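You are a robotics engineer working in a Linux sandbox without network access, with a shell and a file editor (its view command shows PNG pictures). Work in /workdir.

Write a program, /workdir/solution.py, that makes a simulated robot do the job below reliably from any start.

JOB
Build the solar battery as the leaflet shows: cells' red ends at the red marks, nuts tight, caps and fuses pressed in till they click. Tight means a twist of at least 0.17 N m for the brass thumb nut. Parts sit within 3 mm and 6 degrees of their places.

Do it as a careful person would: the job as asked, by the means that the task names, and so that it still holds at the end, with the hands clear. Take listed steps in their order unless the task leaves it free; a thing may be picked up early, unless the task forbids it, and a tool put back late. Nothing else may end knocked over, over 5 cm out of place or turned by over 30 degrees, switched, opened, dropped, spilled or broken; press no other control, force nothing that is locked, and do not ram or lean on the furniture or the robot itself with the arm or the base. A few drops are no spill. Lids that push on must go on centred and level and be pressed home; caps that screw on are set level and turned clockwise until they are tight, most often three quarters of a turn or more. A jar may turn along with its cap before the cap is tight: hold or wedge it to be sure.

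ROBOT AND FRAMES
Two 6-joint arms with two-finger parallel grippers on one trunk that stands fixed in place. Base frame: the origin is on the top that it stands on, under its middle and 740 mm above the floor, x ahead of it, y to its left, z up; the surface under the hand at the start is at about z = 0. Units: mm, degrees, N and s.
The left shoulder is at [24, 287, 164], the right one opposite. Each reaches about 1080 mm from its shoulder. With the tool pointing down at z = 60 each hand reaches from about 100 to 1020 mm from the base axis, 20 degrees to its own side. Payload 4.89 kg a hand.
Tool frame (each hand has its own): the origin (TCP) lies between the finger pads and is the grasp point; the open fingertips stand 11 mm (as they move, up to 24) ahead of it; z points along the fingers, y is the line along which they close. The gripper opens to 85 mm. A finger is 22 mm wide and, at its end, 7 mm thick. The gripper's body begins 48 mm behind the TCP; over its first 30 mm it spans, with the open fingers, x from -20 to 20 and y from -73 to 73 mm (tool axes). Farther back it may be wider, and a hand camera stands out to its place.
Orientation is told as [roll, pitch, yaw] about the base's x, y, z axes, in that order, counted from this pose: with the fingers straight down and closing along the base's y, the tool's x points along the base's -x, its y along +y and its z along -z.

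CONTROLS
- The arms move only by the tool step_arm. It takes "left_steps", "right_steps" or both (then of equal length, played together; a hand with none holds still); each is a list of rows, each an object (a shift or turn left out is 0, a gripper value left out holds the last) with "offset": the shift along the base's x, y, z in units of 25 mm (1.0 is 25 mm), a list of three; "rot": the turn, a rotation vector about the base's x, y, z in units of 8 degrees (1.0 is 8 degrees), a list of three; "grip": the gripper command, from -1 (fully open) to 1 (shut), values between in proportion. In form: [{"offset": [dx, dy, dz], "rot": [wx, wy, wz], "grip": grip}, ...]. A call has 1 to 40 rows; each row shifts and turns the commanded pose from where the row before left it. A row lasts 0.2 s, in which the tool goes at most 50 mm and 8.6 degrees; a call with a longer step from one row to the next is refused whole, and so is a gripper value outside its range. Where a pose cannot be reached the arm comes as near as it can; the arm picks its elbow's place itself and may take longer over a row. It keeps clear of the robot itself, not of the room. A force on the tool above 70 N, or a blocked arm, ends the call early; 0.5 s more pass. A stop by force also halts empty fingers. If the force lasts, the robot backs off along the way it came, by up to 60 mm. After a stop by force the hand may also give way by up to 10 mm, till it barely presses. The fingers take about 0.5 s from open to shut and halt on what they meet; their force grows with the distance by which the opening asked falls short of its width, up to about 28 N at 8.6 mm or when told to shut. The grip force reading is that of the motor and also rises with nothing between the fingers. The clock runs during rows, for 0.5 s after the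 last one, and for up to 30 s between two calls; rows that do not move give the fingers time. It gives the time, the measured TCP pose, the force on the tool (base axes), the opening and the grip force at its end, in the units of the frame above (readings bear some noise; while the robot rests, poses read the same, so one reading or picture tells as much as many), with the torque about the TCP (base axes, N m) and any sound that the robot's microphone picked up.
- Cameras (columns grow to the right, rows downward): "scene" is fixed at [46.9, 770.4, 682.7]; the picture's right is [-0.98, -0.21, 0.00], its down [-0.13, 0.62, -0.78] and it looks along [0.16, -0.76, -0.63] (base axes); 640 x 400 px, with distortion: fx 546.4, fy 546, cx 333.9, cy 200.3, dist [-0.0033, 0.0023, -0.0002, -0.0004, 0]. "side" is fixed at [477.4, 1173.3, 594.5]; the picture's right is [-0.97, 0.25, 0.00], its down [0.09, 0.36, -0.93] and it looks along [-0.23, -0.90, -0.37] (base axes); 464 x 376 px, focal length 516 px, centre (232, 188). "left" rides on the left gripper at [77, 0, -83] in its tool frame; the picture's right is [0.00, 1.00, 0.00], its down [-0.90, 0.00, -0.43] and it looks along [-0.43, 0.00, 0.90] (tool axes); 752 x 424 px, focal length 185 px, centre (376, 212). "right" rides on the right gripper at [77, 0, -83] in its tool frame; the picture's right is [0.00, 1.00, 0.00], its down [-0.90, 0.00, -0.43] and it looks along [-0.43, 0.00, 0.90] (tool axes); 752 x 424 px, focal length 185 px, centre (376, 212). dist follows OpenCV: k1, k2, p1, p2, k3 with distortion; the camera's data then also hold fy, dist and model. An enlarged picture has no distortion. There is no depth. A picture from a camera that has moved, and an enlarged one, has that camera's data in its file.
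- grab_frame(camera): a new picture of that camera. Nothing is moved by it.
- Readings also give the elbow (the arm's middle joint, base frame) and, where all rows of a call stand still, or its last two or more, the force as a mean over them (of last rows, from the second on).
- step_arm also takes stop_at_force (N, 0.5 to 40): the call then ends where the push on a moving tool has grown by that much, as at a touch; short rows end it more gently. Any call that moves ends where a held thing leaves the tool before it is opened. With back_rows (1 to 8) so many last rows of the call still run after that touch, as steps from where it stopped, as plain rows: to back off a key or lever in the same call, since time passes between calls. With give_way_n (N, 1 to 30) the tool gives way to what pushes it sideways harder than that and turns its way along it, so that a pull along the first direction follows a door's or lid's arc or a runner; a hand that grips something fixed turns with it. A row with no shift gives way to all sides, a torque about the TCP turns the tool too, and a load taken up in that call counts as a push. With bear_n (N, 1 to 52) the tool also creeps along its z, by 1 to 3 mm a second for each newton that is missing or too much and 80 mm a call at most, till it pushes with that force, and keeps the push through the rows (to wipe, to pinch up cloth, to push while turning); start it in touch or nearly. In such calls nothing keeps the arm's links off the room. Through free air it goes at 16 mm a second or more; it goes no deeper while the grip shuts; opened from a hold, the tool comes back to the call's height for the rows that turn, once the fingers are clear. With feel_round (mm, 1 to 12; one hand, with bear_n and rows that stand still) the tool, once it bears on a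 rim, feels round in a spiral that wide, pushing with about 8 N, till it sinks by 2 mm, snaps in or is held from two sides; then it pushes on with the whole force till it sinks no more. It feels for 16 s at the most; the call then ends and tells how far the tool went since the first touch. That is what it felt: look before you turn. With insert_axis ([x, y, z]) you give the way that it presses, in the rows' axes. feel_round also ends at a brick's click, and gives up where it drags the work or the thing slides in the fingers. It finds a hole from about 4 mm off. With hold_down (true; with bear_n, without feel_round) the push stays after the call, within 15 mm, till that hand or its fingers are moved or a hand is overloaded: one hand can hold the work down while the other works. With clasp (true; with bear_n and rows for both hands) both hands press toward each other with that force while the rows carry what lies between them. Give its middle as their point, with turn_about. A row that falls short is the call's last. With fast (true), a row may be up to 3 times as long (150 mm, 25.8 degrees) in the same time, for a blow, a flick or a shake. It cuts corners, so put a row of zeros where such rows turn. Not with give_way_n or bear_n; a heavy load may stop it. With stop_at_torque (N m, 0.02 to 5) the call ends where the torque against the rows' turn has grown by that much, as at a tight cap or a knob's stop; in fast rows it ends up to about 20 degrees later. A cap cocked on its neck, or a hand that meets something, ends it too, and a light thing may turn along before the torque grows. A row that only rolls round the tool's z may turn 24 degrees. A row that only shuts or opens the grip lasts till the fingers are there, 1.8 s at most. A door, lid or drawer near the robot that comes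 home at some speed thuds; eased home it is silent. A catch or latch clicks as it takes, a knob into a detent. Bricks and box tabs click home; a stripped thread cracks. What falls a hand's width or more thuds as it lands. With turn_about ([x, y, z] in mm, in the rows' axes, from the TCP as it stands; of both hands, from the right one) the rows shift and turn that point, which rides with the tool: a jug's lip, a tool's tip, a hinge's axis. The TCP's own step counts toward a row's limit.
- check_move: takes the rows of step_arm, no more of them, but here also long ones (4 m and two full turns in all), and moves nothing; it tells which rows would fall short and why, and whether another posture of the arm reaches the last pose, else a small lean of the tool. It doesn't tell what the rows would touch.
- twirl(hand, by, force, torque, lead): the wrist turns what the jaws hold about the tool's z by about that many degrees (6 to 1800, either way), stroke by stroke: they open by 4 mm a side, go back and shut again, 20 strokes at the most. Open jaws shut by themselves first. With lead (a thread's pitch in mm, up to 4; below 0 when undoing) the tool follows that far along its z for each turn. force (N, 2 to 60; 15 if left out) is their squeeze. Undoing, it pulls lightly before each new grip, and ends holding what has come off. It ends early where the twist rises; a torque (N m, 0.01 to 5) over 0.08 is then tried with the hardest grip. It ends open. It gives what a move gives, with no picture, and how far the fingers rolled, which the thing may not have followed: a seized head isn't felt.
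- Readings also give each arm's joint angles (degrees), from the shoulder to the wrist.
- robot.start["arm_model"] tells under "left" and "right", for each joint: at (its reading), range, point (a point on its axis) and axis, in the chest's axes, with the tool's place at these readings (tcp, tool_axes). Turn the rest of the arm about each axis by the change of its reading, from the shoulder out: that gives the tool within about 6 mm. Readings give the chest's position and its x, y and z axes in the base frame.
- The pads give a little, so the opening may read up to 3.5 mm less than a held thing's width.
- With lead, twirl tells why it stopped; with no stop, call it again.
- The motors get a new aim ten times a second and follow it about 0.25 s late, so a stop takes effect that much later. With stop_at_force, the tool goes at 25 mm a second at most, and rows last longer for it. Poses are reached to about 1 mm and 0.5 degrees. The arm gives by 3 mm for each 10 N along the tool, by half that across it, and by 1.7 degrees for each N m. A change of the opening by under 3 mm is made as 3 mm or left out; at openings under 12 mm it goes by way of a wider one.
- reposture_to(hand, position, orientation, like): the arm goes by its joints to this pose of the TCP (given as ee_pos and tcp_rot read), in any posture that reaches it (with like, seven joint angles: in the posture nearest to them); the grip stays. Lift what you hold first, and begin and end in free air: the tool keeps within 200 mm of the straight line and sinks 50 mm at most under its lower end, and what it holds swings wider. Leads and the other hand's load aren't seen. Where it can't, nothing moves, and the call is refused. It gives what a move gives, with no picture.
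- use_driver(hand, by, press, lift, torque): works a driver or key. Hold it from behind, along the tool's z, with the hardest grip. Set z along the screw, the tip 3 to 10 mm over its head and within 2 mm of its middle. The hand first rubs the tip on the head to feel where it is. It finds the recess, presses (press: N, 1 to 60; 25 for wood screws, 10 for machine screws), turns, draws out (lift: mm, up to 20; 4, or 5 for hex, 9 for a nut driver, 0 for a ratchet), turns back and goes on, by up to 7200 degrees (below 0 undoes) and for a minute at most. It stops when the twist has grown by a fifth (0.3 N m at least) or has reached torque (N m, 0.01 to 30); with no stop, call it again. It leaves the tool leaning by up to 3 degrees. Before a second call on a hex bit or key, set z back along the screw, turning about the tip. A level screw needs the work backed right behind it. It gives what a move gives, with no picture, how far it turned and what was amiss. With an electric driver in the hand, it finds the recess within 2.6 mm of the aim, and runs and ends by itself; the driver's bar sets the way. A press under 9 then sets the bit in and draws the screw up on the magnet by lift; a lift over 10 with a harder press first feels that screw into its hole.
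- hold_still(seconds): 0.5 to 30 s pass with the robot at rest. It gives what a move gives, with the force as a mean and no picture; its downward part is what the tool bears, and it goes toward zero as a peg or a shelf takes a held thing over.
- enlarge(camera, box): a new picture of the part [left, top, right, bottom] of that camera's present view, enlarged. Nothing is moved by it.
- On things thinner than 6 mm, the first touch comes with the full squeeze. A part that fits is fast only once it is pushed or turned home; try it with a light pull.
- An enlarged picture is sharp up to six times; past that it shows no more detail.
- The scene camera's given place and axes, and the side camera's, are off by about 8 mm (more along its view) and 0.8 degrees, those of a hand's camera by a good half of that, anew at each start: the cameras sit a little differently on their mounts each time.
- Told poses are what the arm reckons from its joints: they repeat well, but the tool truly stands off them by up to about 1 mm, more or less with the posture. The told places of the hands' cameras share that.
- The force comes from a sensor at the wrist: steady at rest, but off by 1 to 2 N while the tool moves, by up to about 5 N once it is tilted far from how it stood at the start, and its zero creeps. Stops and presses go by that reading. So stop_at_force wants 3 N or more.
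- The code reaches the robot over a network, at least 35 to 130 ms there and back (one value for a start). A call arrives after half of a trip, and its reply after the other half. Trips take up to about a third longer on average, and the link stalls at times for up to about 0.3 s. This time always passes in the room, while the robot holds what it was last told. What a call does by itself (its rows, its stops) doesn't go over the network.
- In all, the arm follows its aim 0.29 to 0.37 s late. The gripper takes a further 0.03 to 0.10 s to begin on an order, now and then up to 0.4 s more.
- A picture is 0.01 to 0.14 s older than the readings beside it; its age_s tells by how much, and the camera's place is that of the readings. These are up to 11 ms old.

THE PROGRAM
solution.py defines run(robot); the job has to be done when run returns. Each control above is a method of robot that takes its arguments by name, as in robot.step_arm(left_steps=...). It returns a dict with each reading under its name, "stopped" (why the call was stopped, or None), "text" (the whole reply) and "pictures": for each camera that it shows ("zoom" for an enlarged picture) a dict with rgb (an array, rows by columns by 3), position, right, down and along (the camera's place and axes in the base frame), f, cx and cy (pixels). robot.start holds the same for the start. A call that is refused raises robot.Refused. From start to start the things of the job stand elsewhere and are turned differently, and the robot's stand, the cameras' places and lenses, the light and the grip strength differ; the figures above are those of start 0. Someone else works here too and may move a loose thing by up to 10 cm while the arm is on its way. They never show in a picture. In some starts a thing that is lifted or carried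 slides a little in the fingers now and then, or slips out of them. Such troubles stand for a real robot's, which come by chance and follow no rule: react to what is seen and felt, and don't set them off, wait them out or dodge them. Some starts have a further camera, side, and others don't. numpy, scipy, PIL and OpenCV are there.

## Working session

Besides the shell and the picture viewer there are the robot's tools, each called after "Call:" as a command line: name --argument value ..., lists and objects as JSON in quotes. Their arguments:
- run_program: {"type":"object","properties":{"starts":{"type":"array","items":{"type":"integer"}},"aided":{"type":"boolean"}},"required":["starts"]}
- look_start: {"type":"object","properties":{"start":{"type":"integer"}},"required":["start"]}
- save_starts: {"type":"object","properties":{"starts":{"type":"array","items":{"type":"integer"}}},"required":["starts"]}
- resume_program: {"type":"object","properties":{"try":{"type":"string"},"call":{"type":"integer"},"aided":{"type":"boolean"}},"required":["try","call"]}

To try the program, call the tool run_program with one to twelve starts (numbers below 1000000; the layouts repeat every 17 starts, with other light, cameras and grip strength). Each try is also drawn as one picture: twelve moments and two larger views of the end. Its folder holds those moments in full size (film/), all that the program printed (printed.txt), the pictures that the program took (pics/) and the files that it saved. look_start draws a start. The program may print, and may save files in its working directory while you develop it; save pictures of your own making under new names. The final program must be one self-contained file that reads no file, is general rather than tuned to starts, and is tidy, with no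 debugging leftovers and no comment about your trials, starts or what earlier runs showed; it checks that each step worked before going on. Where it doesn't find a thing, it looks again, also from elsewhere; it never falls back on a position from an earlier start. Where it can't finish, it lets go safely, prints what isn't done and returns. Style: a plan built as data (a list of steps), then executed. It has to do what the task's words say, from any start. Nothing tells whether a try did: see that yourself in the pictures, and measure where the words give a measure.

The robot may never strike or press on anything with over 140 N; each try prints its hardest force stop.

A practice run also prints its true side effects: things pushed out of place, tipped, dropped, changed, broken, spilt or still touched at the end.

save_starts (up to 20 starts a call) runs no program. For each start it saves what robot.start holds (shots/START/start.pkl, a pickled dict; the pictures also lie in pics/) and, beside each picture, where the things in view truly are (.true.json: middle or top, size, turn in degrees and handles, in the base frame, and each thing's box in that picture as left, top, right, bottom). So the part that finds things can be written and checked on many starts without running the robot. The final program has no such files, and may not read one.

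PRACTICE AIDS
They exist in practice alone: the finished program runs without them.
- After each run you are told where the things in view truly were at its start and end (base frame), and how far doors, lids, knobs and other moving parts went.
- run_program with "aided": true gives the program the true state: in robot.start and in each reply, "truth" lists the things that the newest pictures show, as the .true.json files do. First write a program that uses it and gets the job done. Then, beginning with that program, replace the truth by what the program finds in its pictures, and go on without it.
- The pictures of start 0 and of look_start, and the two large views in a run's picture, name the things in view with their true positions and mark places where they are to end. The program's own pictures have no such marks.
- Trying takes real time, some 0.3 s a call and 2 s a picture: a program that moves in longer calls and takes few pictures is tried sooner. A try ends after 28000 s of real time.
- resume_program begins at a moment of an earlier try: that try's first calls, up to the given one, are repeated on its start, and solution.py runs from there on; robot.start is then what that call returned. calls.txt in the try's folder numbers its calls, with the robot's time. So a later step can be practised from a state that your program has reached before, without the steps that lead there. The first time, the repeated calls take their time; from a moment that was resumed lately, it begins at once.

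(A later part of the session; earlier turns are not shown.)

```bash
cd /workdir; cat dev/src/00_head.py; sed -n 1,300p dev/src/30_vision.py
```

```text
"""Builds the solar battery: cells, clamp bar, busbars, thumb nuts, caps, fuses and guard.

Lengths are in mm, angles in degrees, poses are 4 x 4 matrices in the robot's base frame.
Parts are found by fitting solid models to the pictures of the two hand cameras.
"""
import contextlib
import dataclasses
import functools
import itertools
from dataclasses import dataclass

import cv2
import numpy as np
from scipy.ndimage import maximum_filter1d
from scipy.spatial.transform import Rotation

X, Y, Z = np.eye(3)
TOOL_DOWN = np.diag([-1.0, 1.0, -1.0, 1.0])


class Trouble(Exception):
    """An attempt went wrong in a way that a fresh look and another attempt may mend."""


# ---------------------------------------------------------------- geometry

def pose(position=(0, 0, 0), rotation=None):
    result = np.eye(4)
    result[:3, 3] = position
    if rotation is not None:
        result[:3, :3] = rotation
    return result


def shift(x=0.0, y=0.0, z=0.0):
    return pose((x, y, z))


def turn(axis, degrees):
    return pose(rotation=cv2.Rodrigues(np.radians(degrees) * np.asarray(axis, float))[0])


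def inverse(frame):
    return pose(-frame[:3, 3] @ frame[:3, :3], frame[:3, :3].T)


def apply(frame, points):
    return np.asarray(points, float) @ frame[:3, :3].T + frame[:3, 3]


def apply_each(frames, points):
    return points @ np.swapaxes(frames[:, :3, :3], 1, 2) + frames[:, None, :3, 3]


def moved(frame, step):
    """The frame shifted by step[:3] and turned about its own origin by the rotation vector step[3:]."""
    return pose(frame[:3, 3] + step[:3], turn(step[3:], 1)[:3, :3] @ frame[:3, :3])


def step_between(start, end):
    rotation = Rotation.from_matrix(end[:3, :3] @ start[:3, :3].T)
    return np.r_[end[:3, 3] - start[:3, 3], rotation.as_rotvec(degrees=True)]


def norm(vectors):
    return np.linalg.norm(vectors, axis=-1)


def unit(vectors):
    return vectors / np.maximum(norm(vectors), 1e-9)[..., None]


def angle_between(a, b):
    return np.degrees(np.arccos(np.clip(np.sum(unit(a) * unit(b), axis=-1), -1, 1)))

# ---------------------------------------------------------------- seeing

# For each colour, one or two ranges of hue, saturation and brightness (its logarithm, against the table's).
EVERY = (-999, 999)
COLOURS = {
    "any": [(EVERY, EVERY, EVERY)],
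    "clear": [(EVERY, (-1, 0.45), EVERY)],
    "steel": [(EVERY, (-1, 0.35), EVERY)],
    "grey": [(EVERY, (-1, 0.3), EVERY)],
    "white": [(EVERY, (-1, 0.26), (0.42, 9))],
    "black": [((-80, 25), (0.05, 0.3), (-9, 0.0)), (EVERY, (-1, 0.4), (-9, -0.45))],
    "red": [((-18, 15), (0.5, 9), EVERY)],
    "orange": [((17, 39), (0.72, 9), EVERY)],
    "copper": [((17, 39), (0.68, 9), EVERY), ((22, 60), (0.12, 1), (0.88, 9))],
    "brass": [((38, 64), (0.68, 1.9), EVERY), ((44, 70), (0.25, 1), (0.85, 9))],
    "yellow": [((41, 66), (0.95, 9), EVERY), ((36, 60), (0.45, 1.2), (0.62, 9))],
    "green": [((62, 165), (0.3, 9), EVERY), ((55, 165), (0.12, 1), (0.25, 9))],
    "blue": [((-170, -115), (0.35, 9), EVERY), ((-170, -55), (0.13, 1), EVERY)],
    "wood": [((20, 42), (0.3, 0.66), (0, 0.95))],
    "paper": [((-90, 45), (0.04, 0.3), (0.1, 9)), (EVERY, (-1, 0.26), (0.42, 9))],
    "table": [(EVERY, (-1, 0.09), (-0.5, 0.35))],
}
COLOUR_NUMBER = {name: number for number, name in enumerate(COLOURS)}
COLOUR_RANGES = np.array([(ranges * 2)[:2] for ranges in COLOURS.values()], np.float32)
TELLING = COLOUR_NUMBER["white"]
NOTHING = -1
SURE = 0.45
LIKELY = 0.27


def camera_frame(picture):
    return pose(picture["position"], np.array([picture["right"], picture["down"], picture["along"]]).T)


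def cast(solids, origins, rays):
    """For rays in the solids' frame: how far each goes to the first solid, and that solid's number."""
    rays = np.where(abs(rays) < 1e-6, 1e-6, rays).astype(np.float32)
    (dx, dy, dz), (ox, oy, oz) = np.moveaxis(rays, -1, 0), np.moveaxis(origins.astype(np.float32), -1, 0)
    per_x, per_y, per_z, per_flat = 1 / dx, 1 / dy, 1 / dz, 1 / (dx * dx + dy * dy)
    distance, number = np.full(dx.shape, np.inf, np.float32), np.full(dx.shape, NOTHING)
    for index, solid in enumerate(solids):
        (cx, cy, cz), (hx, hy, hz) = solid.centre.tolist(), solid.half.tolist()
        x, y, z = cx - ox, cy - oy, cz - oz
        if solid.round:
            middle = (x * dx + y * dy) * per_flat
            inside = (hx * hx - (x * dy - y * dx) ** 2 * per_flat) * per_flat
            chord = np.copysign(np.sqrt(abs(inside)), inside)
            near, far = middle - chord, middle + chord
        else:
            at_x, at_y, span_x, span_y = x * per_x, y * per_y, hx * abs(per_x), hy * abs(per_y)
            near, far = np.maximum(at_x - span_x, at_y - span_y), np.minimum(at_x + span_x, at_y + span_y)
        at_z, span_z = z * per_z, hz * abs(per_z)
        near, far = np.maximum(near, at_z - span_z), np.minimum(far, at_z + span_z)
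        hit = (near < far) & (near > 0) & (near < distance)
        distance[hit], number[hit] = near[hit], index
    return distance, number


def first_hits(things, eye, rays):
    """For rays from the eye: the distance, the thing's number, the solid's number and the colour of what they meet."""
    distance = np.full(len(rays), np.inf)
    owner, solid, colour = np.full((3, len(rays)), NOTHING)
    for index, thing in enumerate(things):
        offset = thing.centre - eye
        near = np.flatnonzero(offset @ offset - (rays @ offset) ** 2 < thing.part.radius ** 2)
        if len(near):
            reach, number = cast(thing.part.solids, apply(inverse(thing.pose), eye), rays[near] @ thing.pose[:3, :3])
            hit = reach < distance[near]
            near, number = near[hit], number[hit]
            distance[near], owner[near], solid[near] = reach[hit], index, number
            colour[near] = np.array([COLOUR_NUMBER[each.colour] for each in thing.part.solids])[number]
    return distance, owner, solid, colour


def solid_edges(solid, eye, spacing):
    """Points and directions along a solid's edges and, for a cylinder, along its outline as seen from the eye."""
    def stations(half):
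        count = int(np.clip(2 * half / spacing, 2 + 2 * (half > 6), 14))
        return (np.arange(count) + 0.5) * 2 / count - 1

    levels = (np.sign(solid.centre[2]),) if solid.half[2] < PAINT else (1, -1)
    if solid.round:
        spin = np.linspace(0, 2 * np.pi, int(np.clip(2 * np.pi * solid.half[0] / spacing, 8, 24)), endpoint=False)
        edges = [(np.c_[np.cos(spin), np.sin(spin), 0 * spin + z], np.c_[-np.sin(spin), np.cos(spin), 0 * spin])
                 for z in levels]
        away = (eye - solid.centre)[:2]
        bearing, graze = np.arctan2(away[1], away[0]), np.arccos(min(1, solid.half[0] / norm(away)))
        lines = [(2, (np.cos(bearing + side), np.sin(bearing + side), 0)) for side in (-graze, graze)]
    else:
        edges = []
        lines = [(axis, side * (Y, X)[axis] + z * Z) for axis in (0, 1) for side in (-1, 1) for z in levels]
        lines += [(2, (x, y, 0)) for x in (-1, 1) for y in (-1, 1)]
    for axis, middle in lines:
        if solid.half[axis] > 1.5:
            along, direction = stations(solid.half[axis]), np.eye(3)[axis]
            edges.append((middle + np.outer(along, direction), np.tile(direction, (len(along), 1))))
    return solid.centre + solid.half * np.vstack([each[0] for each in edges]), np.vstack([each[1] for each in edges])


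class View:
    """A picture of a hand's camera, with the pose that the hand had."""

    def __init__(self, arm, picture):
        self.arm, self.tool, self.rgb = arm, arm.pose, picture["rgb"]
        self.focal, self.middle = picture["f"], np.array([picture["cx"], picture["cy"]]) - 0.5
        self.size = np.array(self.rgb.shape[1::-1])
        self.hand = Thing(gripper(round(arm.width)), self.tool)
        self.maps = {}

    @property
    def frame(self):
        return self.tool @ self.arm.mount

    @property
    def eye(self):
        return self.frame[:3, 3]

    def project(self, points):
        local = apply(inverse(self.frame), points)
        return self.middle + self.focal * local[..., :2] / np.maximum(local[..., 2:], 1e-3)

    def rays(self, pixels):
        flat = (pixels - self.middle) / self.focal
        return unit(np.concatenate([flat, np.ones_like(flat[..., :1])], -1)) @ self.frame[:3, :3].T

    def on_level(self, pixels, height):
        rays = self.rays(pixels)
        return self.eye + rays * (height - self.eye[2]) / np.minimum(rays[..., 2:], -0.05)

    def scale(self, points):
        """Pixels to the millimetre at the points."""
        return self.focal / np.maximum(apply(inverse(self.frame), points)[..., 2], 1)

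    def contains(self, pixels, margin=0):
        return ((pixels >= margin) & (pixels <= self.size - 1 - margin)).all(-1)

    def sample(self, pixels):
        """The colours at a two-dimensional array of pixels."""
        return cv2.remap(self.rgb, pixels.astype(np.float32), None, cv2.INTER_LINEAR,
                         borderMode=cv2.BORDER_REPLICATE).astype(np.float32)

    def tones(self, rgb):
        """Hue, saturation and brightness of colours, with the camera's cast and gain taken out."""
        red, green, blue = np.moveaxis(np.log((rgb + 6) / (self.arm.table_colour + 6)), -1, 0)
        a, b = red - (green + blue) / 2, 0.866 * (green - blue)
        return np.stack([np.degrees(np.arctan2(b, a)), np.hypot(a, b), np.maximum(np.maximum(red, green), blue)], -1)

    def colour_map(self, colour):
        """The likeness to a colour, from 0 to 255, at half the picture's size."""
        if colour not in self.maps:
            tones = self.tones(cv2.pyrDown(self.rgb).astype(np.float32))
            self.maps[colour] = np.uint8(255 * likeness(tones, COLOUR_NUMBER[colour]))
        return self.maps[colour]

    def likeness_at(self, points, colour):
        """The likeness to a colour at a two-dimensional array of points; 0 beyond the picture."""
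        return cv2.remap(self.colour_map(colour), np.float32(self.project(points) / 2), None, cv2.INTER_LINEAR) / 255

    def blobs(self, colour):
        """The middle pixel and the area in square millimetres of each patch of a colour."""
        mask = cv2.morphologyEx(np.uint8(self.colour_map(colour) > 127), cv2.MORPH_OPEN, np.ones((2, 2)))
        _, _, stats, middles = cv2.connectedComponentsWithStats(mask, connectivity=4)
        pixels = 2 * middles[1:] - 1
        return zip(pixels, 4 * stats[1:, cv2.CC_STAT_AREA] / self.scale(self.on_level(pixels, 20)) ** 2)


def likeness(tones, colour):
    """From 0 to 1: how well the tones suit the colour (a number, or an array of numbers)."""
    best = 0
    for ranges in np.moveaxis(COLOUR_RANGES[colour], -3, 0):
        match = 1
        for index, softness in enumerate((8, 0.08, 0.16)):
            outside = np.maximum(ranges[..., index, 0] - tones[..., index], tones[..., index] - ranges[..., index, 1])
            match = match * np.clip(0.5 - outside / softness, 0, 1)
        best = np.maximum(best, match)
    return best


class Outline:
    """The edges that a view should show of a group of things, kept in the frame of the group's first thing."""

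    def __init__(self, view, group, others):
        self.view = view
        eye, scene = view.eye, group + others + [view.hand]
        points, directions, owners = [], [], []
        for index, thing in enumerate(group):
            local_eye, spacing = apply(inverse(thing.pose), eye), np.clip(max(each.part.radius for each in group) / 12, 2.2, 8)
            for number, solid in enumerate(thing.part.solids):
                on, along = solid_edges(solid, local_eye, spacing)
                points.append(apply(thing.pose, on))
                directions.append(along @ thing.pose[:3, :3].T)
                owners.append(np.tile([index, number], (len(on), 1)))
        points, directions, owners = np.vstack(points), np.vstack(directions), np.vstack(owners)
        keep = view.contains(view.project(points), 3) & (norm(np.cross(directions, unit(points - eye))) > 0.25)
        points, directions, owners = points[keep], directions[keep], owners[keep]
        across = unit(np.cross(directions, points - eye))
        sides = np.array([unit(points + side * across - eye) for side in (-0.5, 0.5)])
        depth, owner, solid, colour = (each.reshape(2, -1) for each in first_hits(scene, eye, sides.reshape(-1, 3)))
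        depth = depth - norm(points - eye)
        own = (owner == owners[:, 0]) & (solid == owners[:, 1]) & (abs(depth) < 3)
        step = (depth > 3).any(0) | (colour[0] != colour[1])
        crease = own.all(0) & (abs(depth.sum(0)) > 0.4)
        keep = own.any(0) & (depth > -3).all(0) & (step | crease) & (owner < len(scene) - 1).all(0)
        bevels = np.array([group[index].part.solids[number].bevel for index, number in owners])
        axes = np.array([thing.pose[:3, :3] for thing in group])[owners[:, 0]]
        inward = across * (own[1] * 1 - own[0])[:, None] * (abs(across[:, None] @ axes).sum(-1) - 1)
        points = points + bevels[:, None] * inward
        back = inverse(group[0].pose)
        self.points, self.directions = apply(back, points[keep]), directions[keep] @ back[:3, :3].T
        self.colours = colour[:, keep]
        self.weights = np.where(step & (colour[0] != colour[1]), 1, np.where(own.all(0) & (bevels > 0), 0.1, 0.4))[keep]

    def measure(self, frame, reach):
        """Looks up to reach mm to either side of each edge for the picture's edge."""
        view = self.view
        points, directions = apply(frame, self.points), self.directions @ frame[:3, :3].T
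        pixels = view.project(points)
        along = unit(view.project(points + 0.5 * directions) - pixels)
        across = along[:, ::-1] * [1, -1]
        across *= np.sign(np.sum(across * (view.project(points + np.cross(directions, unit(points - view.eye))) - pixels), 1))[:, None]
        span = max(reach * np.median(view.scale(points)), 2.0)
        pitch = max(0.5, span / 12)
        lag = max(1, round(1.5 / pitch))
        count = int(span / pitch) + 1
        offsets = np.arange(-count - 2 * lag, count + 2 * lag + 1) * pitch
        line = pixels[:, None] + offsets[:, None] * across[:, None]
        rgb = sum(view.sample(line + side * along[:, None]) for side in (-2.4, -1.2, 0, 1.2, 2.4)) / 5
        level = np.log(rgb + 25)
        contrast = norm(level[:, 3 * lag:-lag] - level[:, lag:-3 * lag])
        tones = view.tones(rgb)
        fits = []
        for side, part in enumerate((tones[:, :-4 * lag], tones[:, 4 * lag:])):
            mine, other = self.colours[side], self.colours[1 - side]
            foreign = (mine == NOTHING) & (other >= TELLING)
            fit = likeness(part, np.where(foreign, other, np.maximum(mine, 0))[:, None])
            fits.append(np.where(foreign[:, None], 1 - 0.7 * fit, fit))
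        offsets = offsets[2 * lag:-2 * lag]
        merit = np.sqrt(contrast) * (0.25 + fits[0] * fits[1]) * np.exp(-0.5 * (offsets / span) ** 2)
        peak = (contrast[:, 1:-1] >= contrast[:, :-2]) & (contrast[:, 1:-1] > contrast[:, 2:])
        best, row = (merit[:, 1:-1] * peak).argmax(1) + 1, np.arange(len(points))
        before, top, after = (contrast[row, best + each] for each in (-1, 0, 1))
        offset = offsets[best] + pitch * np.clip(0.5 * (before - after) / np.minimum(before + after - 2 * top, -1e-6), -1, 1)
        self.found = pixels + offset[:, None] * across
        self.strength = np.clip((top - 0.04) / 0.08, 0, 1) * peak[row, best - 1] * view.contains(self.found, 2)
        self.agreement = (fits[0] * fits[1])[row, best]

    def misses(self, frame):
        """How far each edge lies from the plane through the eye and its picture; also the points and planes."""
        points, directions = apply(frame, self.points), self.directions @ frame[:3, :3].T
        planes = unit(np.cross(directions, self.view.rays(self.found)))
        return np.sum(planes * (points - self.view.eye), 1), points, planes

    def equations(self, frame, tolerance):
        """Weighted rows of the least squares for a step of the group and a step of the camera on the tool."""
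        misses, points, planes = self.misses(frame)
        weights = self.weights * self.strength * (0.3 + 0.7 * self.agreement) / (1 + (misses / tolerance) ** 2)
        noise = np.hypot(0.2, 0.4 / np.median(self.view.scale(points)))
        weights = np.sqrt(weights * min(1, 60 / len(points))) / noise
        back, degree = self.view.tool[:3, :3], np.radians(1)
        rows = np.c_[planes, degree * np.cross(points - frame[:3, 3], planes), -planes @ back,
                     degree * np.cross(planes, points - self.view.eye) @ back]
        return rows * weights[:, None], -misses * weights

    def support(self, frame):
        """The weight of the edges that the picture bears out, and that of all edges."""
        misses, points, _ = self.misses(frame)
        near = np.exp(-0.5 * (misses / np.hypot(0.6, 0.8 / self.view.scale(points))) ** 2)
        return np.array([np.sum(self.weights * self.strength * near * (0.3 + 0.7 * self.agreement)), self.weights.sum()])


def outlines_of(group, views, others):
    outlines = [Outline(view, group, others) for view in views]
    return [outline for outline in outlines if len(outline.points) >= 12]


def fit(group, views, others, play, reaches=(3, 1.5, 1), axes=np.eye(3)):
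    """Moves a rigid group of things onto the views' edges; tells whether the views bear it out there.

    play: by how much the group may be off, as three shifts and three turns along the axes given.
    """
    lead = group[0]
    start, riders = lead.pose, [inverse(lead.pose) @ thing.pose for thing in group]
    stiffness = np.kron(np.eye(2), axes.T) / np.array(play)[:, None]
    for number, reach in enumerate(reaches):
        if number == 0 or reaches[number - 1] > 2:
            outlines = outlines_of(group, views, others)
        if not outlines:
            lead.support = 0.0
            return False
        for outline in outlines:
            outline.measure(lead.pose, reach)
        for tolerance in (reach / 2, reach / 3, reach / 3):
            rows, wants = zip(*(outline.equations(lead.pose, tolerance) for outline in outlines))
            rows = np.vstack([each[:, :6] for each in rows] + [stiffness])
            wants = np.concatenate(wants + (stiffness @ step_between(lead.pose, start),))
            lead.pose = moved(lead.pose, np.linalg.solve(rows.T @ rows, rows.T @ wants))
        for thing, rider in zip(group[1:], riders[1:]):
            thing.pose = lead.pose @ rider
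    borne, lead.weight = sum(outline.support(lead.pose) for outline in outlines)
    lead.support = borne / lead.weight
```

```bash
cd /workdir; sed -n 300,600p dev/src/30_vision.py
```

```text
    lead.support = borne / lead.weight
    return lead.support > SURE


def table_colour(pictures):
    """The most common colour in the pictures."""
    pixels = np.log(np.vstack([cv2.resize(rgb, (94, 53), interpolation=cv2.INTER_AREA).reshape(-1, 3) for rgb in pictures]) + 6.0)
    tones = np.c_[pixels[:, 0] - pixels[:, 1], pixels[:, 2] - pixels[:, 1], pixels[:, 1] / 8]
    seeds = tones[::len(tones) // 150]
    alike = norm(seeds[:, None] - tones[::5]) < 0.035
    return np.float32(np.exp(np.median(pixels[::5][alike[alike.sum(1).argmax()]], 0)) - 6)


@functools.lru_cache(None)
def skin(part):
    """For each telling colour of a part: points on its bare surface, and their normals scaled by their areas."""
    patches = {}
    for solid in part.solids:
        if COLOUR_NUMBER[solid.colour] < TELLING:
            continue
        pitch = max(2.5, np.sort(solid.half)[1] / 3)
        stations = [(np.arange(count) + 0.5) * 2 / count - 1 for count in np.clip(2 * solid.half // pitch, 1, 50)]
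        for axis, side in itertools.product(range(3), (-1, 1)):
            grid = np.array(list(itertools.product(*[[side] if each == axis else stations[each] for each in range(3)])))
            normals = np.tile(side * np.eye(3)[axis] * 4 * solid.half.prod() / solid.half[axis] / len(grid), (len(grid), 1))
            if solid.round and axis == 2:
                grid, normals = grid[norm(grid[:, :2]) < 1], normals[norm(grid[:, :2]) < 1]
            elif solid.round:
                grid[:, :2] = unit(grid[:, :2])
                normals = grid * [1, 1, 0] * norm(normals)[:, None] * np.pi / 4
            points = solid.centre + solid.half * grid
            bare = cast(part.solids, points + unit(normals), -unit(normals))[0] > 1 - PAINT / 2
            for other in part.solids:
                bare &= (other is solid) | (abs(points + unit(normals) - other.centre) > other.half).any(1)
            patches.setdefault(solid.colour, []).append(np.c_[points, normals][bare])
    return {colour: np.hsplit(np.vstack(each), 2) for colour, each in patches.items()}


SIGHTS = unit(np.array([each for each in itertools.product((-2, -1, 0, 1, 2), repeat=3) if max(map(abs, each)) == 2], float))


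@functools.lru_cache(None)
def exposure(part, colour):
    """For each line of sight, which of the part's points of that colour are not hidden by the part itself."""
    points, normals = skin(part)[colour]
    lines = np.broadcast_to(SIGHTS[:, None], (len(SIGHTS), *points.shape))
    return np.isinf(cast(part.solids, points + unit(normals) / 2, lines)[0]) | (SIGHTS @ normals.T <= 0)


def colour_merit(part, poses, views):
    """For each pose: the area that shows the part's colours less the area that doesn't, and the worst colour's share."""
    turned = np.swapaxes(poses[:, :3, :3], 1, 2)
    areas, matches = np.zeros((2, len(skin(part)), len(poses)))
    for index, (colour, (points, normals)) in enumerate(skin(part).items()):
        points, normals = points @ turned + poses[:, None, :3, 3], normals @ turned
        for view in views:
            sight = (view.eye - points) / 200
            seen = np.maximum(np.sum(normals * sight, -1), 0) / norm(sight) ** 3 * view.contains(view.project(points))
            seen *= exposure(part, colour)[np.argmax((sight[:, :1] @ poses[:, :3, :3])[:, 0] @ SIGHTS.T, 1)]
            areas[index] += seen.sum(1)
            matches[index] += np.sum(seen * view.likeness_at(points, colour), 1)
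    shares = np.where(areas >= 0.12 * areas.sum(0), matches / (areas + 1), 1)
    return np.sum(matches - 0.5 * areas, 0), shares.min(0)


def nudged(part, poses, steps):
    """Each pose shifted and turned about the part's middle by its step."""
    middles = apply_each(poses, part.centre[None])[:, 0] + steps[:, :3]
    poses = poses.copy()
    poses[:, :3, :3] = Rotation.from_rotvec(steps[:, 3:], degrees=True).as_matrix() @ poses[:, :3, :3]
    poses[:, :3, 3] = middles - poses[:, :3, :3] @ part.centre
    return poses


def climb(part, start, views, steps, halvings=3):
    """Improves a pose's colour merit by trying the steps (shift and turn) in blends, and halving them when none helps."""
    blends = np.array(list(itertools.product((0, -1, 1), repeat=len(steps)))) @ steps
    for _ in range(4 * halvings):
        poses = nudged(part, np.tile(start, (len(blends), 1, 1)), blends)
        merit, share = colour_merit(part, poses, views)
        start = poses[merit.argmax()]
        if merit.max() - merit[0] < 0.01 * abs(merit[0]):
            blends, halvings = blends / 2, halvings - 1
            if not halvings:
                break
    return start, merit.max(), share[merit.argmax()]


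def resting(part, up):
    """The part's pose when it rests at the origin with that axis up."""
    tipped = turn(np.cross(up, Z), 90) if up[2] == 0 else turn(X, 90 - 90 * up[2])
    return shift(*-apply(tipped, part.centre)[:2], -apply(tipped, part.corners)[:, 2].min()) @ tipped


def strides(part):
    """Steps that suit the part's size: two along the table, one about the vertical and one upward."""
    length = 2.5 + part.radius / 20
    return np.diag([length, length, 3, 0, 0, min(200 / part.radius, 10)])[[0, 1, 5, 2]]


def guesses(part, view, pixel, spot, levels):
    """Poses in which the part would show the spot of colour at that pixel."""
    for up, level in itertools.product(part.rests, levels):
        rest = shift(z=level) @ resting(part, up)
        on_axis = up[2] != 0 and not spot[:2].any()
        poses = np.array([turn(Z, spin) @ rest for spin in np.arange(0, 360 / part.symmetry if on_axis else 360, 15)])
        spots = poses[:, :3, :3] @ spot + poses[:, :3, 3]
        poses[:, :3, 3] += view.on_level(pixel, spots[0, 2]) - spots
        merit, share = colour_merit(part, poses, [view])
        peaks = np.flatnonzero((merit >= np.roll(merit, 1)) & (merit >= np.roll(merit, -1)) & (share > 0.3))
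        for peak in peaks[np.argsort(-merit[peaks])][:4]:
            best, worth, share_there = climb(part, poses[peak], [view], strides(part)[:3], 2)
            if share_there > 0.45 and worth > 0:
                yield best


def inner_points(thing):
    corners = thing.corners
    return (corners[::2] + corners[1::2] + thing.centre) / 3


def hidden(points, arm, tool, others):
    """The share of the points that things or the arm itself hide from its camera when the tool has that pose."""
    eye, links = (tool @ arm.mount)[:3, 3], arm.balls(tool[None])[0, :WRIST.start]
    rays, middles = unit(points - eye), links[:, :3] - eye
    along = np.clip(rays @ middles.T, 0, norm(points - eye)[:, None])
    behind_arm = (norm(along[..., None] * rays[:, None] - middles) < links[:, 3] - 5).any(1)
    return np.mean(behind_arm | (first_hits(others, eye, rays)[0] < norm(points - eye) - 12))


def best_views(points, views, others, count=3):
    """The views that show the points largest, taken from different places."""
    worth = np.array([view.contains(view.project(points), 4).mean() for view in views])
    for index in np.flatnonzero(worth):
        view = views[index]
        shown = worth[index] * (1 - hidden(points, view.arm, view.tool, others + [view.hand]))
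        worth[index] = shown ** 2 * view.scale(points.mean(0))
    chosen = []
    for index in np.argsort(-worth):
        if worth[index] > 0.15 * worth.max() and all(norm(views[index].eye - view.eye) > 30 for view in chosen):
            chosen.append(views[index])
    return chosen[:count]


def standing(thing):
    """How well a fitted thing explains its pictures; upright poses get the benefit of the doubt."""
    return (thing.support - SURE / 2) * thing.weight ** 0.5 * (1.1 - thing.tilt / 900)


def distinct(part, poses):
    """The poses without those in which the part looks as in an earlier one."""
    kept = []
    for frame in poses:
        spins = frame @ turns_of(part)
        if all(norm(apply(other, part.corners) - corners).max() > 2 + part.radius / 20
               for other in kept for corners in (apply(spin, part.corners) for spin in spins)):
            kept.append(frame)
    return kept


def fills(thing, point):
    local = apply(inverse(thing.pose), point)
    return any((abs(local - solid.centre) < solid.half).all() for solid in thing.part.solids if solid.colour != "clear")


def slanted(part, frame):
    """The pose, and the same tipped a little each way about the part's two level axes."""
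    centre = apply(frame, part.centre)
    axes = frame[:3, np.argsort(abs(frame[2, :3]))[:2]].T
    return [frame] + [shift(*centre) @ turn(axis, angle) @ shift(*-centre) @ frame for axis in axes for angle in (-16, 16)]


def doubt(thing, views, others, levels):
    """Marks a fitted thing down for wrong colours, for floating off the levels and for lying inside another."""
    bottom = thing.corners[:, 2].min()
    possible = min(levels) - 7 < bottom < max(levels) + 11 and not any(fills(each, thing.centre) for each in others)
    thing.support *= possible * min(1, colour_merit(thing.part, thing.pose[None], views)[1][0] / 0.55)
    thing.weight *= np.interp(min(abs(bottom - level) for level in levels), (3, 6), (1, 0.55))


def best_fit(part, poses, views, others, tries, levels):
    """The part in the best of the poses that the guesses lead to, or None. It is tried level first, then aslant."""
    best = Thing(part, np.eye(4))
    for freedom, play in ((3, (6, 6, 4, 0.1, 0.1, 8)), (4, (6, 6, 4, 8, 8, 8)))[:len(views)]:
        climbed = sorted((climb(part, each, views, strides(part)[:freedom]) for each in poses), key=lambda each: -each[1])
        poses = distinct(part, [each for each, merit, _ in climbed if merit > 0.5 * max(climbed[0][1], 0)])
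        things = [Thing(part, each) for each in poses[:tries]]
        for thing in things:
            fit([thing], views, others, play, (4, 2.5, 2, 1.5, 1))
            doubt(thing, views, others, levels)
        things.sort(key=standing, reverse=True)
        if things and things[0].support > best.support + 0.07:
            best = things[0]
        if not 0.3 < best.support < 0.8:
            break
        poses = [each for thing in things[:tries // 3] for each in slanted(part, thing.pose)]
    return best if best.support > SURE else None


def levels_behind(view, pixel, others, levels):
    """The heights on which a thing seen at that pixel may rest; none if a known thing accounts for the colour there."""
    ray = view.rays(pixel[None])
    distance, owner, _, colour = (each[0] for each in first_hits(others + [view.hand], view.eye, ray))
    if owner == NOTHING:
        return levels
    point = view.eye + distance * ray
    return () if view.likeness_at(point[None], list(COLOURS)[colour])[0, 0] > 0.2 else (point[0, 2],)


def search(part, views, known, levels, tries=4):
    """Things of that kind in the views, other than the known ones.

    levels(view, pixel): the heights on which a thing seen there may rest; none where nothing is looked for.
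    """
    patches = [(order, -area, view, pixel, spot) for order, (colour, spot) in enumerate(part.spots) for view in views
               for pixel, area in view.blobs(colour)
               if 50 < area < 4 * part.radius ** 2 and levels(view, pixel)]
    found = []
    for _, _, view, pixel, spot in sorted(patches, key=lambda patch: patch[:2]):
        others = known + found
        heights = levels_behind(view, pixel, others, levels(view, pixel))
        if heights:
            poses = list(guesses(part, view, pixel, np.array(spot), heights))
            chosen = poses and best_views(np.vstack([inner_points(Thing(part, each))[::3] for each in poses]), views, others)
            thing = best_fit(part, poses, chosen, others, tries, heights) if chosen else None
            twins = [other for other in found if thing and overlap(thing, other)]
            if thing and all(standing(thing) > standing(twin) for twin in twins):
                found = [other for other in found if other not in twins] + [thing]
    return found


def overlap(a, b):
    """Whether two things would fill the same room."""
    def holds(one, other):
        offset = other.centre - one.centre
        offset[2] -= np.clip(offset[2], -8, 8)
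        return (abs(offset @ one.pose[:3, :3]) < np.ptp(one.part.corners, axis=0) / 2 + 2).all()

    return holds(a, b) or holds(b, a)


def identify(families, views, known, levels, tries=4):
    """The things in the views, other than the known ones. Within a family, the best fit to a patch of colour wins."""
    found = []
    for family in families:
        rivals = [thing for part in family for thing in search(part, views, known + found, levels, tries)]
        for thing in sorted(rivals, key=standing, reverse=True):
            if not any(overlap(thing, other) for other in found):
                found.append(thing)
    return found


def base_as_seen(view, frame):
    """The base where one view puts it, allowing for a camera that is nearer or farther than told."""
    best = Thing(BASE, frame)
    for height in (0, -8, 8, -16, 16):
        thing = Thing(BASE, climb(BASE, shift(z=height) @ frame, [view], strides(BASE)[:3])[0])
        fit([thing], [view], [], (8, 8, 6, 1, 1, 3), (6, 4, 3, 1.5))
        best = max(best, thing, key=lambda each: each.support)
        if best.support > 0.75:
            break
    return best


def calibrate(arm, views, base):
    """Corrects the camera's place on the tool so that views from several sides agree on where the base stands.

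    Tells whether they do.
    """
    told, level = arm.mount, base.pose
    stiffness = np.diag(1 / np.array([30, 30, 0.5, 0.1, 0.1, 10, 4, 4, 8, 0.5, 0.5, 0.5]))
    singly = {view: base_as_seen(view, base.pose) for view in views}
    frames = {view: thing.pose for view, thing in singly.items() if thing.support > 0.6}
    if len(frames) < min(3, len(views)):
        return False
    for tolerances in ((20, 10, 3, 1), (0.7, 0.4), (0.3, 0.3)):
        outlines = [Outline(view, [Thing(BASE, frame)], []) for view, frame in frames.items()]
        for outline in outlines:
            outline.measure(frames[outline.view], 1.2)
        for tolerance in tolerances:
            rows, wants = zip(*(outline.equations(base.pose, tolerance) for outline in outlines))
            prior = np.r_[step_between(base.pose, level), step_between(arm.mount, told)]
            rows, wants = np.vstack(rows + (stiffness,)), np.concatenate(wants + (stiffness @ prior,))
            step = np.linalg.solve(rows.T @ rows, rows.T @ wants)
            base.pose, arm.mount = moved(base.pose, step[:6]), moved(arm.mount, step[6:])
        frames = dict.fromkeys(views, base.pose)
    agreed = all(np.divide(*each.support(base.pose)) > max(0.5, singly[each.view].support - 0.15) for each in outlines)
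    if agreed and norm(step_between(told, arm.mount) / [24, 24, 32, 3, 3, 3]) < 1:
        return True
    base.pose, arm.mount = level, told
    return False
```

```bash
cd /workdir; cat dev/src/10_parts.py; cat dev/src/20_arm.py
```

```text
# ---------------------------------------------------------------- the parts

@dataclass
class Solid:
    """A box, or an upright cylinder, of one colour. bevel: the radius to which its edges are rounded."""
    colour: str
    centre: np.ndarray
    half: np.ndarray
    round: bool = False
    bevel: float = 0.0

    @property
    def corners(self):
        if self.round:
            spin = np.radians(np.arange(0, 360, 30))
            outline = np.c_[np.cos(spin), np.sin(spin)]
        else:
            outline = np.array([(1, 1), (1, -1), (-1, -1), (-1, 1)])
        return self.centre + self.half * np.array([(x, y, z) for x, y in outline for z in (-1, 1)])


def box(colour, size, x=0, y=0, bottom=0, bevel=0):
    return Solid(colour, np.array([x, y, bottom + size[2] / 2]), np.array(size) / 2, False, bevel)


def disc(colour, diameter, height, x=0, y=0, bottom=0):
    return Solid(colour, np.array([x, y, bottom + height / 2]), np.array([diameter, diameter, height]) / 2, True)


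@dataclass
class Pinch:
    """Two opposite faces by which a part can be held: those of this box across this axis. risk: a cost for a poor hold."""
    faces: Solid
    axis: int
    risk: float = 0.0


@dataclass(eq=False)
class Part:
    """A kind of part, upright in its own frame.

    spots: patches of colour that give it away in a picture, each with its middle.
    symmetry: how many turns about z leave it looking the same.
    rests: the part's axes that may point up when it lies loose, the handier ones first.
    """
    name: str
    solids: list
    spots: list = ()
    symmetry: int = 1
    rests: tuple = (Z,)
    pinches: tuple = ()

    def __post_init__(self):
        self.corners = np.vstack([solid.corners for solid in self.solids])
        self.centre = (self.corners.min(0) + self.corners.max(0)) / 2
        self.radius = norm(self.corners - self.centre).max()


@dataclass(eq=False)
class Thing:
    """A part in its place. support: the share of its edges that the last pictures bore out; weight: how many they were."""
    part: Part
    pose: np.ndarray
    support: float = 0.0
    weight: float = 0.0

    @property
    def tilt(self):
        return angle_between(self.pose[:3, 2], Z)

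    @property
    def rest(self):
        """The number of the part's rest that comes nearest to how it lies."""
        return np.argmax((self.pose[2, :3] @ turns_of(self.part)[:, :3, :3] @ np.transpose(self.part.rests)).max(0))

    @property
    def centre(self):
        return apply(self.pose, self.part.centre)

    @property
    def corners(self):
        return apply(self.pose, self.part.corners)


@functools.lru_cache(None)
def turns_of(part):
    """The turns that leave the part looking the same."""
    return np.array([turn(Z, spin) for spin in np.arange(0, 360, 360 / part.symmetry)])


PAINT = 0.1
ROUND = 24


def end_block(colour, sign):
    x = 109 * sign
    return [box(colour, (42, 116, 12), x, 0, 72), box("grey", (46, 124, 36), 111 * sign, 0, 36),
            disc("brass", 18, 4, 104 * sign, 33 * sign, 84), disc("brass", 5.8, 13.3, 104 * sign, 33 * sign, 88),
            disc("any", 5, 11, 104 * sign, 0, 84), box("black", (23, 3.7, PAINT), x, -36 * sign, 84)]


def terminal(colour, sign):
    return [box(colour, (31, 32.5, 0.8), 0, 32.2 * sign, 75.2), disc("steel", 18, 3, 0, 33 * sign, 76),
            disc("any", 5.8, 11.3, 0, 33 * sign, 79)]


def busbar(colour):
    sleeve, strip = box(colour, (24, 19, 9), bottom=1, bevel=2), box("copper", (70, 18, 2.5))
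    holes = [disc("any", 7.2, PAINT, x, 0, z) for x in (-26, 26) for z in (2.5, -PAINT)]
    return Part(f"{colour} busbar", [sleeve, strip, box(colour, (20, 11, PAINT), bottom=-PAINT)] + holes,
                [(colour, (0, 0, 6)), ("copper", (23, 0, 1))], 2, (Z, Y, -Z),
                (Pinch(sleeve, 1), Pinch(box(colour, (24, 19, 10)), 2), Pinch(strip, 0)))


def cap(colour):
    body = disc(colour, 20, 17.5)
    return Part(f"{colour} cap", [body, disc("any", 7, PAINT, bottom=-PAINT)], [(colour, (0, 0, 10))], ROUND, (Z, Y, -Z),
                (Pinch(body, 0), Pinch(box(colour, (16, 16, 17.5)), 2, 1)))


def fuse(colour):
    body = box(colour, (28, 9, 22), bevel=1.7)
    blade = [box("steel", (22, 3, 7.5), bottom=-7.5), box("steel", (19, 1, 3.5), bottom=-11)]
    return Part(f"{colour} fuse", [body] + blade, [(colour, (0, 0, 11))], 2, (Y, X, Z, -Z),
                (Pinch(body, 1), Pinch(body, 0), Pinch(box(colour, (19, 4, 33), bottom=-11), 2, 6)))


BASE = Part("base", end_block("red", -1) + end_block("black", 1) + [box("grey", (268, 124, 36))]
            + [box("any", (35.2, 101.2, PAINT), x, 0, 36) for x in (-52, 0, 52)]
            + [box("red", (34, 11.4, PAINT), x, y, 36) for x, y in ((-52, -56.3), (0, 56.3), (52, -56.3))],
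            [("red", (-109, 0, 84))])
CELL_CASE = box("blue", (34, 100, 75.2), bevel=2)
CELL_LABELS = box("grey", (34 + 2 * PAINT, 70, 36), bottom=29)
CELL = Part("cell", [CELL_CASE, CELL_LABELS] + terminal("red", -1) + terminal("black", 1),
            [("red", (0, -32, 76)), ("blue", (0, 0, 38))], 1, (Z, Y, -Y, X, -X),
            (Pinch(box("blue", (34, 60, 40), bottom=36), 0), Pinch(box("blue", (34, 30, 76)), 2)))
BAR = Part("clamp bar", [box("any", (226, 18, 10 - PAINT)), box("white", (226, 18, PAINT), bottom=10 - PAINT)]
           + [disc("any", 6.6, PAINT, x, 0, 10) for x in (-104, 104)],
           [("white", (0, 0, 10))], 2, (Z,), [Pinch(box("any", (30, 18, 10), x), 1) for x in (0, -50, 50, -85, 85)])
NUT_HEAD, NUT_COLLAR = disc("brass", 23.2, 8.5, bottom=9.5), disc("brass", 13, 9.5)
NUT = Part("thumb nut", [NUT_HEAD, NUT_COLLAR] + [disc("any", 7, PAINT, bottom=z) for z in (18, -PAINT)],
           [("brass", (0, 0, 12))], ROUND, (Z, Y, -Z),
           (Pinch(NUT_HEAD, 0), Pinch(NUT_COLLAR, 0), Pinch(box("brass", (11, 11, 18)), 2, 2)))
GUARD_HANDLE = box("black", (60, 16, 19), bottom=50, bevel=2.5)
GUARD = Part("guard", [GUARD_HANDLE, box("clear", (268, 124, 50))], [("black", (0, 0, 60))], 2, (Z,),
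             (Pinch(GUARD_HANDLE, 1),))
RED_BUSBAR, ORANGE_BUSBAR, BLACK_BUSBAR = busbar("red"), busbar("orange"), busbar("black")
RED_CAP, BLACK_CAP = cap("red"), cap("black")
GREEN_FUSE, YELLOW_FUSE = fuse("green"), fuse("yellow")
FAMILIES = ((GUARD, BAR, CELL), (RED_BUSBAR, ORANGE_BUSBAR, BLACK_BUSBAR), (NUT, RED_CAP, BLACK_CAP, GREEN_FUSE, YELLOW_FUSE))


def fingertip(opening):
    """How far ahead of the TCP the fingertips stand."""
    return np.sqrt(57.5 ** 2 - (opening / 2 - 5.6) ** 2) - 33


@functools.lru_cache(None)
def gripper(opening):
    tip, gap = fingertip(opening), opening / 2
    solids = [box("any", (40, 126 + opening / 4, 36), 0, 0, -84), disc("any", 80, 70, 0, 0, -150),
              box("any", (26, 34, 46), -44, 0, -124), box("any", (50, 46, 54), 75, 0, -122)]
    for sign in (-1, 1):
        solids += [box("any", (22, 7, 37), 0, sign * (gap + 3.5), tip - 37),
                   box("any", (15, 6, 30.5), 0, sign * (gap + 10), tip - 37),
                   box("any", (28, 14, 15), 0, sign * (gap + 14), tip - 37),
                   box("any", (40, 33, 24), 0, sign * (gap + 15.5), tip - 57),
                   box("any", (40, 30, 20), 0, sign * (39 + opening / 4), -54)]
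    return Part("gripper", solids)


# ---------------------------------------------------------------- the plan

@dataclass(eq=False)
class Step:
    """A part and its seat in the base's frame.

    entry: how far above its seat the part first meets the base. let_go: the height under which it has surely gone in.
    finish: what is done to it then. aside: how far to the side the part is held, for the camera to see its seat.
    """
    label: str
    part: Part
    seat: np.ndarray
    entry: float
    let_go: float = 5.0
    finish: str = ""
    aside: float = 0.0


PLAN = [
    Step("first cell", CELL, shift(-52, 0, 9), 27),
    Step("middle cell", CELL, shift(0, 0, 9) @ turn(Z, 180), 27),
    Step("last cell", CELL, shift(52, 0, 9), 27),
    Step("clamp bar", BAR, shift(0, 0, 84), 11),
    Step("red busbar", RED_BUSBAR, shift(-78, -33, 88), 14),
    Step("first orange busbar", ORANGE_BUSBAR, shift(-26, 33, 88), 12),
    Step("second orange busbar", ORANGE_BUSBAR, shift(26, -33, 88), 12),
    Step("black busbar", BLACK_BUSBAR, shift(78, 33, 88), 14),
    *[Step(f"nut {number + 1}", NUT, shift(x, y, 90.3), 9.7, 7.2, "tighten")
      for number, (x, y) in enumerate(itertools.product((-52, 0, 52), (-33, 33)))],
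    Step("red cap", RED_CAP, shift(-104, -33, 91.2), 10.8, 5, "press"),
    Step("black cap", BLACK_CAP, shift(104, 33, 91.2), 10.8, 5, "press"),
    Step("green fuse", GREEN_FUSE, shift(-109, 36, 84), 12, 8, "press"),
    Step("yellow fuse", YELLOW_FUSE, shift(109, -36, 84), 12, 8, "press"),
    Step("guard", GUARD, shift(0, 0, 71.2), 13, 3, aside=150),
]

# ---------------------------------------------------------------- arms

LINK_BALLS = ((3, 72), (3, 70), (8, 70), (2, 62), (7, 52), (3, 55), (2, 55), (3, 50))
HAND_BALLS = np.array([(0, 0, -90, 50), (0, 0, 0, 25), (0, 50, -50, 30), (0, -50, -50, 30), (80, 0, -96, 30)])
BALL_RADII = np.r_[[radius for count, radius in LINK_BALLS for _ in range(count)], HAND_BALLS[:, 3]]
NO_LOAD, LOAD_MARGIN = np.zeros((0, 3)), 22
TRUNK, LIMB, OUTER, WRIST, HAND = slice(0, 14), slice(8, None), slice(18, None), slice(22, 31), slice(27, None)


def gaps(balls, others):
    """The least distance between two sets of balls, for each pose."""
    mine, theirs = balls[..., :3], others[..., :3]
    apart = np.sqrt(abs(np.sum(mine ** 2, -1)[..., None] + np.sum(theirs ** 2, -1)[..., None, :]
                        - 2 * mine @ np.swapaxes(theirs, -1, -2)))
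    return (apart - balls[..., None, 3] - others[..., None, :, 3]).min((-1, -2))


class Arm:
    """One arm: its kinematics in the elbow-up posture, its readings and its moves."""

    def __init__(self, robot, name):
        self.robot, self.name = robot, name
        self.side = 1 if name == "left" else -1
        model, chest = robot.start["arm_model"][name], np.array(robot.start["chest position"])
        joints, across = np.array(model["point"]) + chest, np.array(model["axis"][1])
        flat = joints - np.outer((joints - joints[0]) @ across, across)
        self.root = joints[0]
        self.shoulder_offset = abs((joints[1] - joints[0]) @ across)
        self.wrist_offset = abs((joints[6] - joints[0]) @ across)
        self.upper_arm, self.forearm = norm(flat[3] - flat[1]), norm(flat[4] - flat[3])
        self.wrist_link = abs((joints[6] - joints[5]) @ model["axis"][5])
        self.tool_length = abs((model["tcp"] + chest - joints[5]) @ model["axis"][6])
        self.reply, self.clicked, self.calibrated = robot.start, False, False
        self.table_colour, self.shunned, self.most_swing = None, [], 160
        self.aim, self.landings, self.load = self.pose, 1, NO_LOAD
        self.mount = inverse(self.pose) @ camera_frame(robot.start["pictures"][name])
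        self.focal = robot.start["pictures"][name]["f"]
        self.picture_size = np.array(robot.start["pictures"][name]["rgb"].shape[1::-1])

    def reading(self, key):
        return self.reply[f"{self.name}_{key}"]

    @property
    def pose(self):
        rotation = Rotation.from_euler("xyz", self.reading("tcp_rot"), degrees=True).as_matrix()
        return pose(self.reading("ee_pos"), rotation) @ TOOL_DOWN

    @property
    def width(self):
        return self.reading("gripper_width")

    def is_at(self, tool):
        return norm(step_between(self.aim, tool)) < 5

    def posture(self, tools):
        """For tool poses (n, 4, 4): the angles (swing, pitch, lean, roll), the links' corners and what is in reach."""
        along = tools[:, :3, 2]
        wrist = tools[:, :3, 3] - self.tool_length * along
        out = wrist - self.root
        radius = norm(out[:, :2])
        swing = np.arctan2(out[:, 1], out[:, 0]) + self.side * np.arcsin(np.minimum(self.wrist_offset / radius, 1))
        ahead = np.c_[np.cos(swing), np.sin(swing), 0 * swing]
        across = np.cross(Z, ahead)
        link = unit(np.cross(along, across))
        pitch = np.arctan2(link[:, 2], np.sum(link * ahead, 1))
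        lean = np.arcsin(np.clip(np.sum(along * across, 1), -1, 1))
        back = -tools[:, :3, 0]
        roll = np.arctan2(np.sum(back * np.cross(link, along), 1), np.sum(back * link, 1))
        knuckle = wrist - self.wrist_link * link
        reach, rise = np.sum((knuckle - self.root) * ahead, 1), knuckle[:, 2] - self.root[2]
        span = np.hypot(reach, rise)
        spread = (self.upper_arm ** 2 + span ** 2 - self.forearm ** 2) / (2 * self.upper_arm * span)
        slope = np.arctan2(rise, reach) + np.arccos(np.clip(spread, -1, 1))
        elbow = self.root + self.upper_arm * (np.cos(slope)[:, None] * ahead + np.sin(slope)[:, None] * Z)
        offset = -self.side * across
        corners = np.stack([self.root * [1, 1, 0] + 0 * wrist, self.root + 0 * wrist,
                            self.root + self.shoulder_offset * offset, elbow + self.shoulder_offset * offset, elbow,
                            knuckle - self.wrist_offset * offset, knuckle, wrist,
                            wrist + (self.tool_length - 110) * along], 1)
        angles = np.degrees(np.c_[swing, pitch, lean, roll])
        in_reach = ((radius > self.wrist_offset + 25) & (span > 155) & (span < self.upper_arm + self.forearm - 12)
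                    & (abs(angles) < [160, 80, 70, 166]).all(1) & (self.side * angles[:, 0] < self.most_swing))
        return angles, corners, in_reach

    def balls(self, tools):
        """For each tool pose, balls (middle and radius) that fill the arm and the hand and outline its load."""
        corners = self.posture(tools)[1]
        links = [corners[:, link] + share * (corners[:, link + 1] - corners[:, link])
                 for link, (count, _) in enumerate(LINK_BALLS) for share in np.arange(1, count + 1) / count]
        middles = np.hstack([np.stack(links, 1), apply_each(tools, np.vstack([HAND_BALLS[:, :3], self.load]))])
        return np.dstack([middles, np.tile(np.r_[BALL_RADII, [LOAD_MARGIN] * len(self.load)], (len(tools), 1))])

    def path(self, start, end, count=12):
        """Tool poses from start to end that swing round the arm's axis and keep the wrist within its range."""
        angles = self.posture(np.array([start, end]))[0]
        places = [apply(turn(Z, -swing), tool[:3, 3] - self.root) for tool, swing in zip((start, end), angles[:, 0])]
        tools = []
        for share in np.linspace(0, 1, count + 1)[1:]:
            swing, pitch, lean, roll = angles[0] + share * (angles[1] - angles[0])
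            place = places[0] + share * (places[1] - places[0])
            tools.append(shift(*self.root) @ turn(Z, swing) @ shift(*place)
                         @ turn(Y, -pitch) @ turn(X, lean) @ turn(Z, roll) @ TOOL_DOWN)
        return tools

    def rows(self, tools, pace, twist):
        rows, last = [], self.aim
        for tool in tools:
            step = step_between(last, tool)
            count = max(1, int(np.ceil(max(norm(step[:3]) / pace, norm(step[3:]) / twist))))
            rows += [{"offset": list(step[:3] / count / 25), "rot": list(step[3:] / count / 8)} for _ in range(count)]
            last = tool
        return rows

    def call(self, control, **arguments):
        try:
            self.reply = getattr(self.robot, control)(**arguments)
        except self.robot.Refused as refusal:
            raise Trouble(str(refusal)) from refusal
        self.clicked |= any(sound in str(self.reply.get("heard")) for sound in ("snap", "click"))

    def step(self, rows, **options):
        self.call("step_arm", **{f"{self.name}_steps": rows}, **options)

    def reaches(self, tools):
        """Asks the robot whether the arm can go through the poses."""
        return "fall short" not in self.robot.check_move(**{f"{self.name}_steps": self.rows(tools, 4000, 360)})["text"]

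    def follow(self, tools, pace=45, opening=None, **options):
        """Moves through the poses, pace mm to a row; tells whether the last one was reached without a stop."""
        rows = self.rows(tools, pace, 8.2)
        if opening is not None:
            rows[0]["grip"] = grip_command(opening)
        for first in range(0, len(rows), 40):
            self.step(rows[first:first + 40], **options)
            if self.reply["stopped"] or "out of reach" in self.reply["text"]:
                self.aim, self.landings = self.pose, 1
                if "left the tool" in self.reply["text"]:
                    raise Trouble("what was held has slipped out")
                return False
        miss = step_between(tools[-1], self.pose)
        self.landings = self.landings + 1 if norm(miss[:3]) < 1.5 else 1
        self.aim = moved(tools[-1], miss / min(self.landings, 4))
        return True

    def move(self, tools, **options):
        if not self.follow(tools, **options):
            raise Trouble(f"the {self.name} hand was stopped on its way")

    def lower(self, tool, force, pace=3):
        """Goes gently to a pose; tells whether it met something before."""
        return not self.follow([tool], pace, stop_at_force=force)

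    def bear(self, force, seconds, slide=0 * X, **options):
        """Pushes straight down with that force, shifting by slide meanwhile."""
        count = min(round(5 * seconds), 40)
        self.step([{"offset": list(slide / count / 25)}] * count, bear_n=force, insert_axis=[0, 0, -1], **options)
        self.aim, self.landings = shift(z=-0.45 * max(self.reading("ft_force")[2], 0)) @ self.pose, 0

    def twirl(self, torque, lead):
        """Turns what is between the jaws clockwise for a while; tells whether that torque was reached."""
        self.call("twirl", hand=self.name, by=1080, force=25, torque=torque, lead=lead)
        self.aim, self.landings = self.pose, 0
        if self.reply["stopped"] and "torque" not in self.reply["stopped"]:
            raise Trouble(self.reply["stopped"])
        return bool(self.reply["stopped"])

    def grip(self, opening):
        self.step([{"grip": grip_command(opening)}])

    def viewpoint(self, target, height, yaw, ahead, aside, tilt=0):
        """The tool pose from which the camera, that high above the target, has it at these bearings."""
        tool = turn(Z, yaw) @ turn(Y, tilt) @ TOOL_DOWN
        ray = apply(tool, (-np.tan(np.radians(ahead)), np.tan(np.radians(aside)), 1))
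        return shift(*target + ray * height / ray[2] - apply(tool, self.mount[:3, 3])) @ tool

    def picture(self, points, margin=12):
        """A picture enlarged so far that it just shows the points."""
        local = apply(inverse(self.pose @ self.mount), points)
        pixels = self.picture_size / 2 + self.focal * local[:, :2] / np.maximum(local[:, 2:], 10)
        low, high = np.clip([pixels.min(0), pixels.max(0)], 0, self.picture_size)
        needed = high - low + 2 * margin * self.focal / np.median(local[:, 2])
        half = self.picture_size / 2 * np.clip(max(needed / self.picture_size), 1 / 6, 0.99)
        middle = np.clip((low + high) / 2, half, self.picture_size - half)
        reply = self.robot.enlarge(camera=self.name, box=[round(each) for each in np.r_[middle - half, middle + half]])
        return View(self, reply["pictures"]["zoom"])


def grip_command(opening):
    return float(np.clip(1 - 2 * opening / 85, -1, 1))
```

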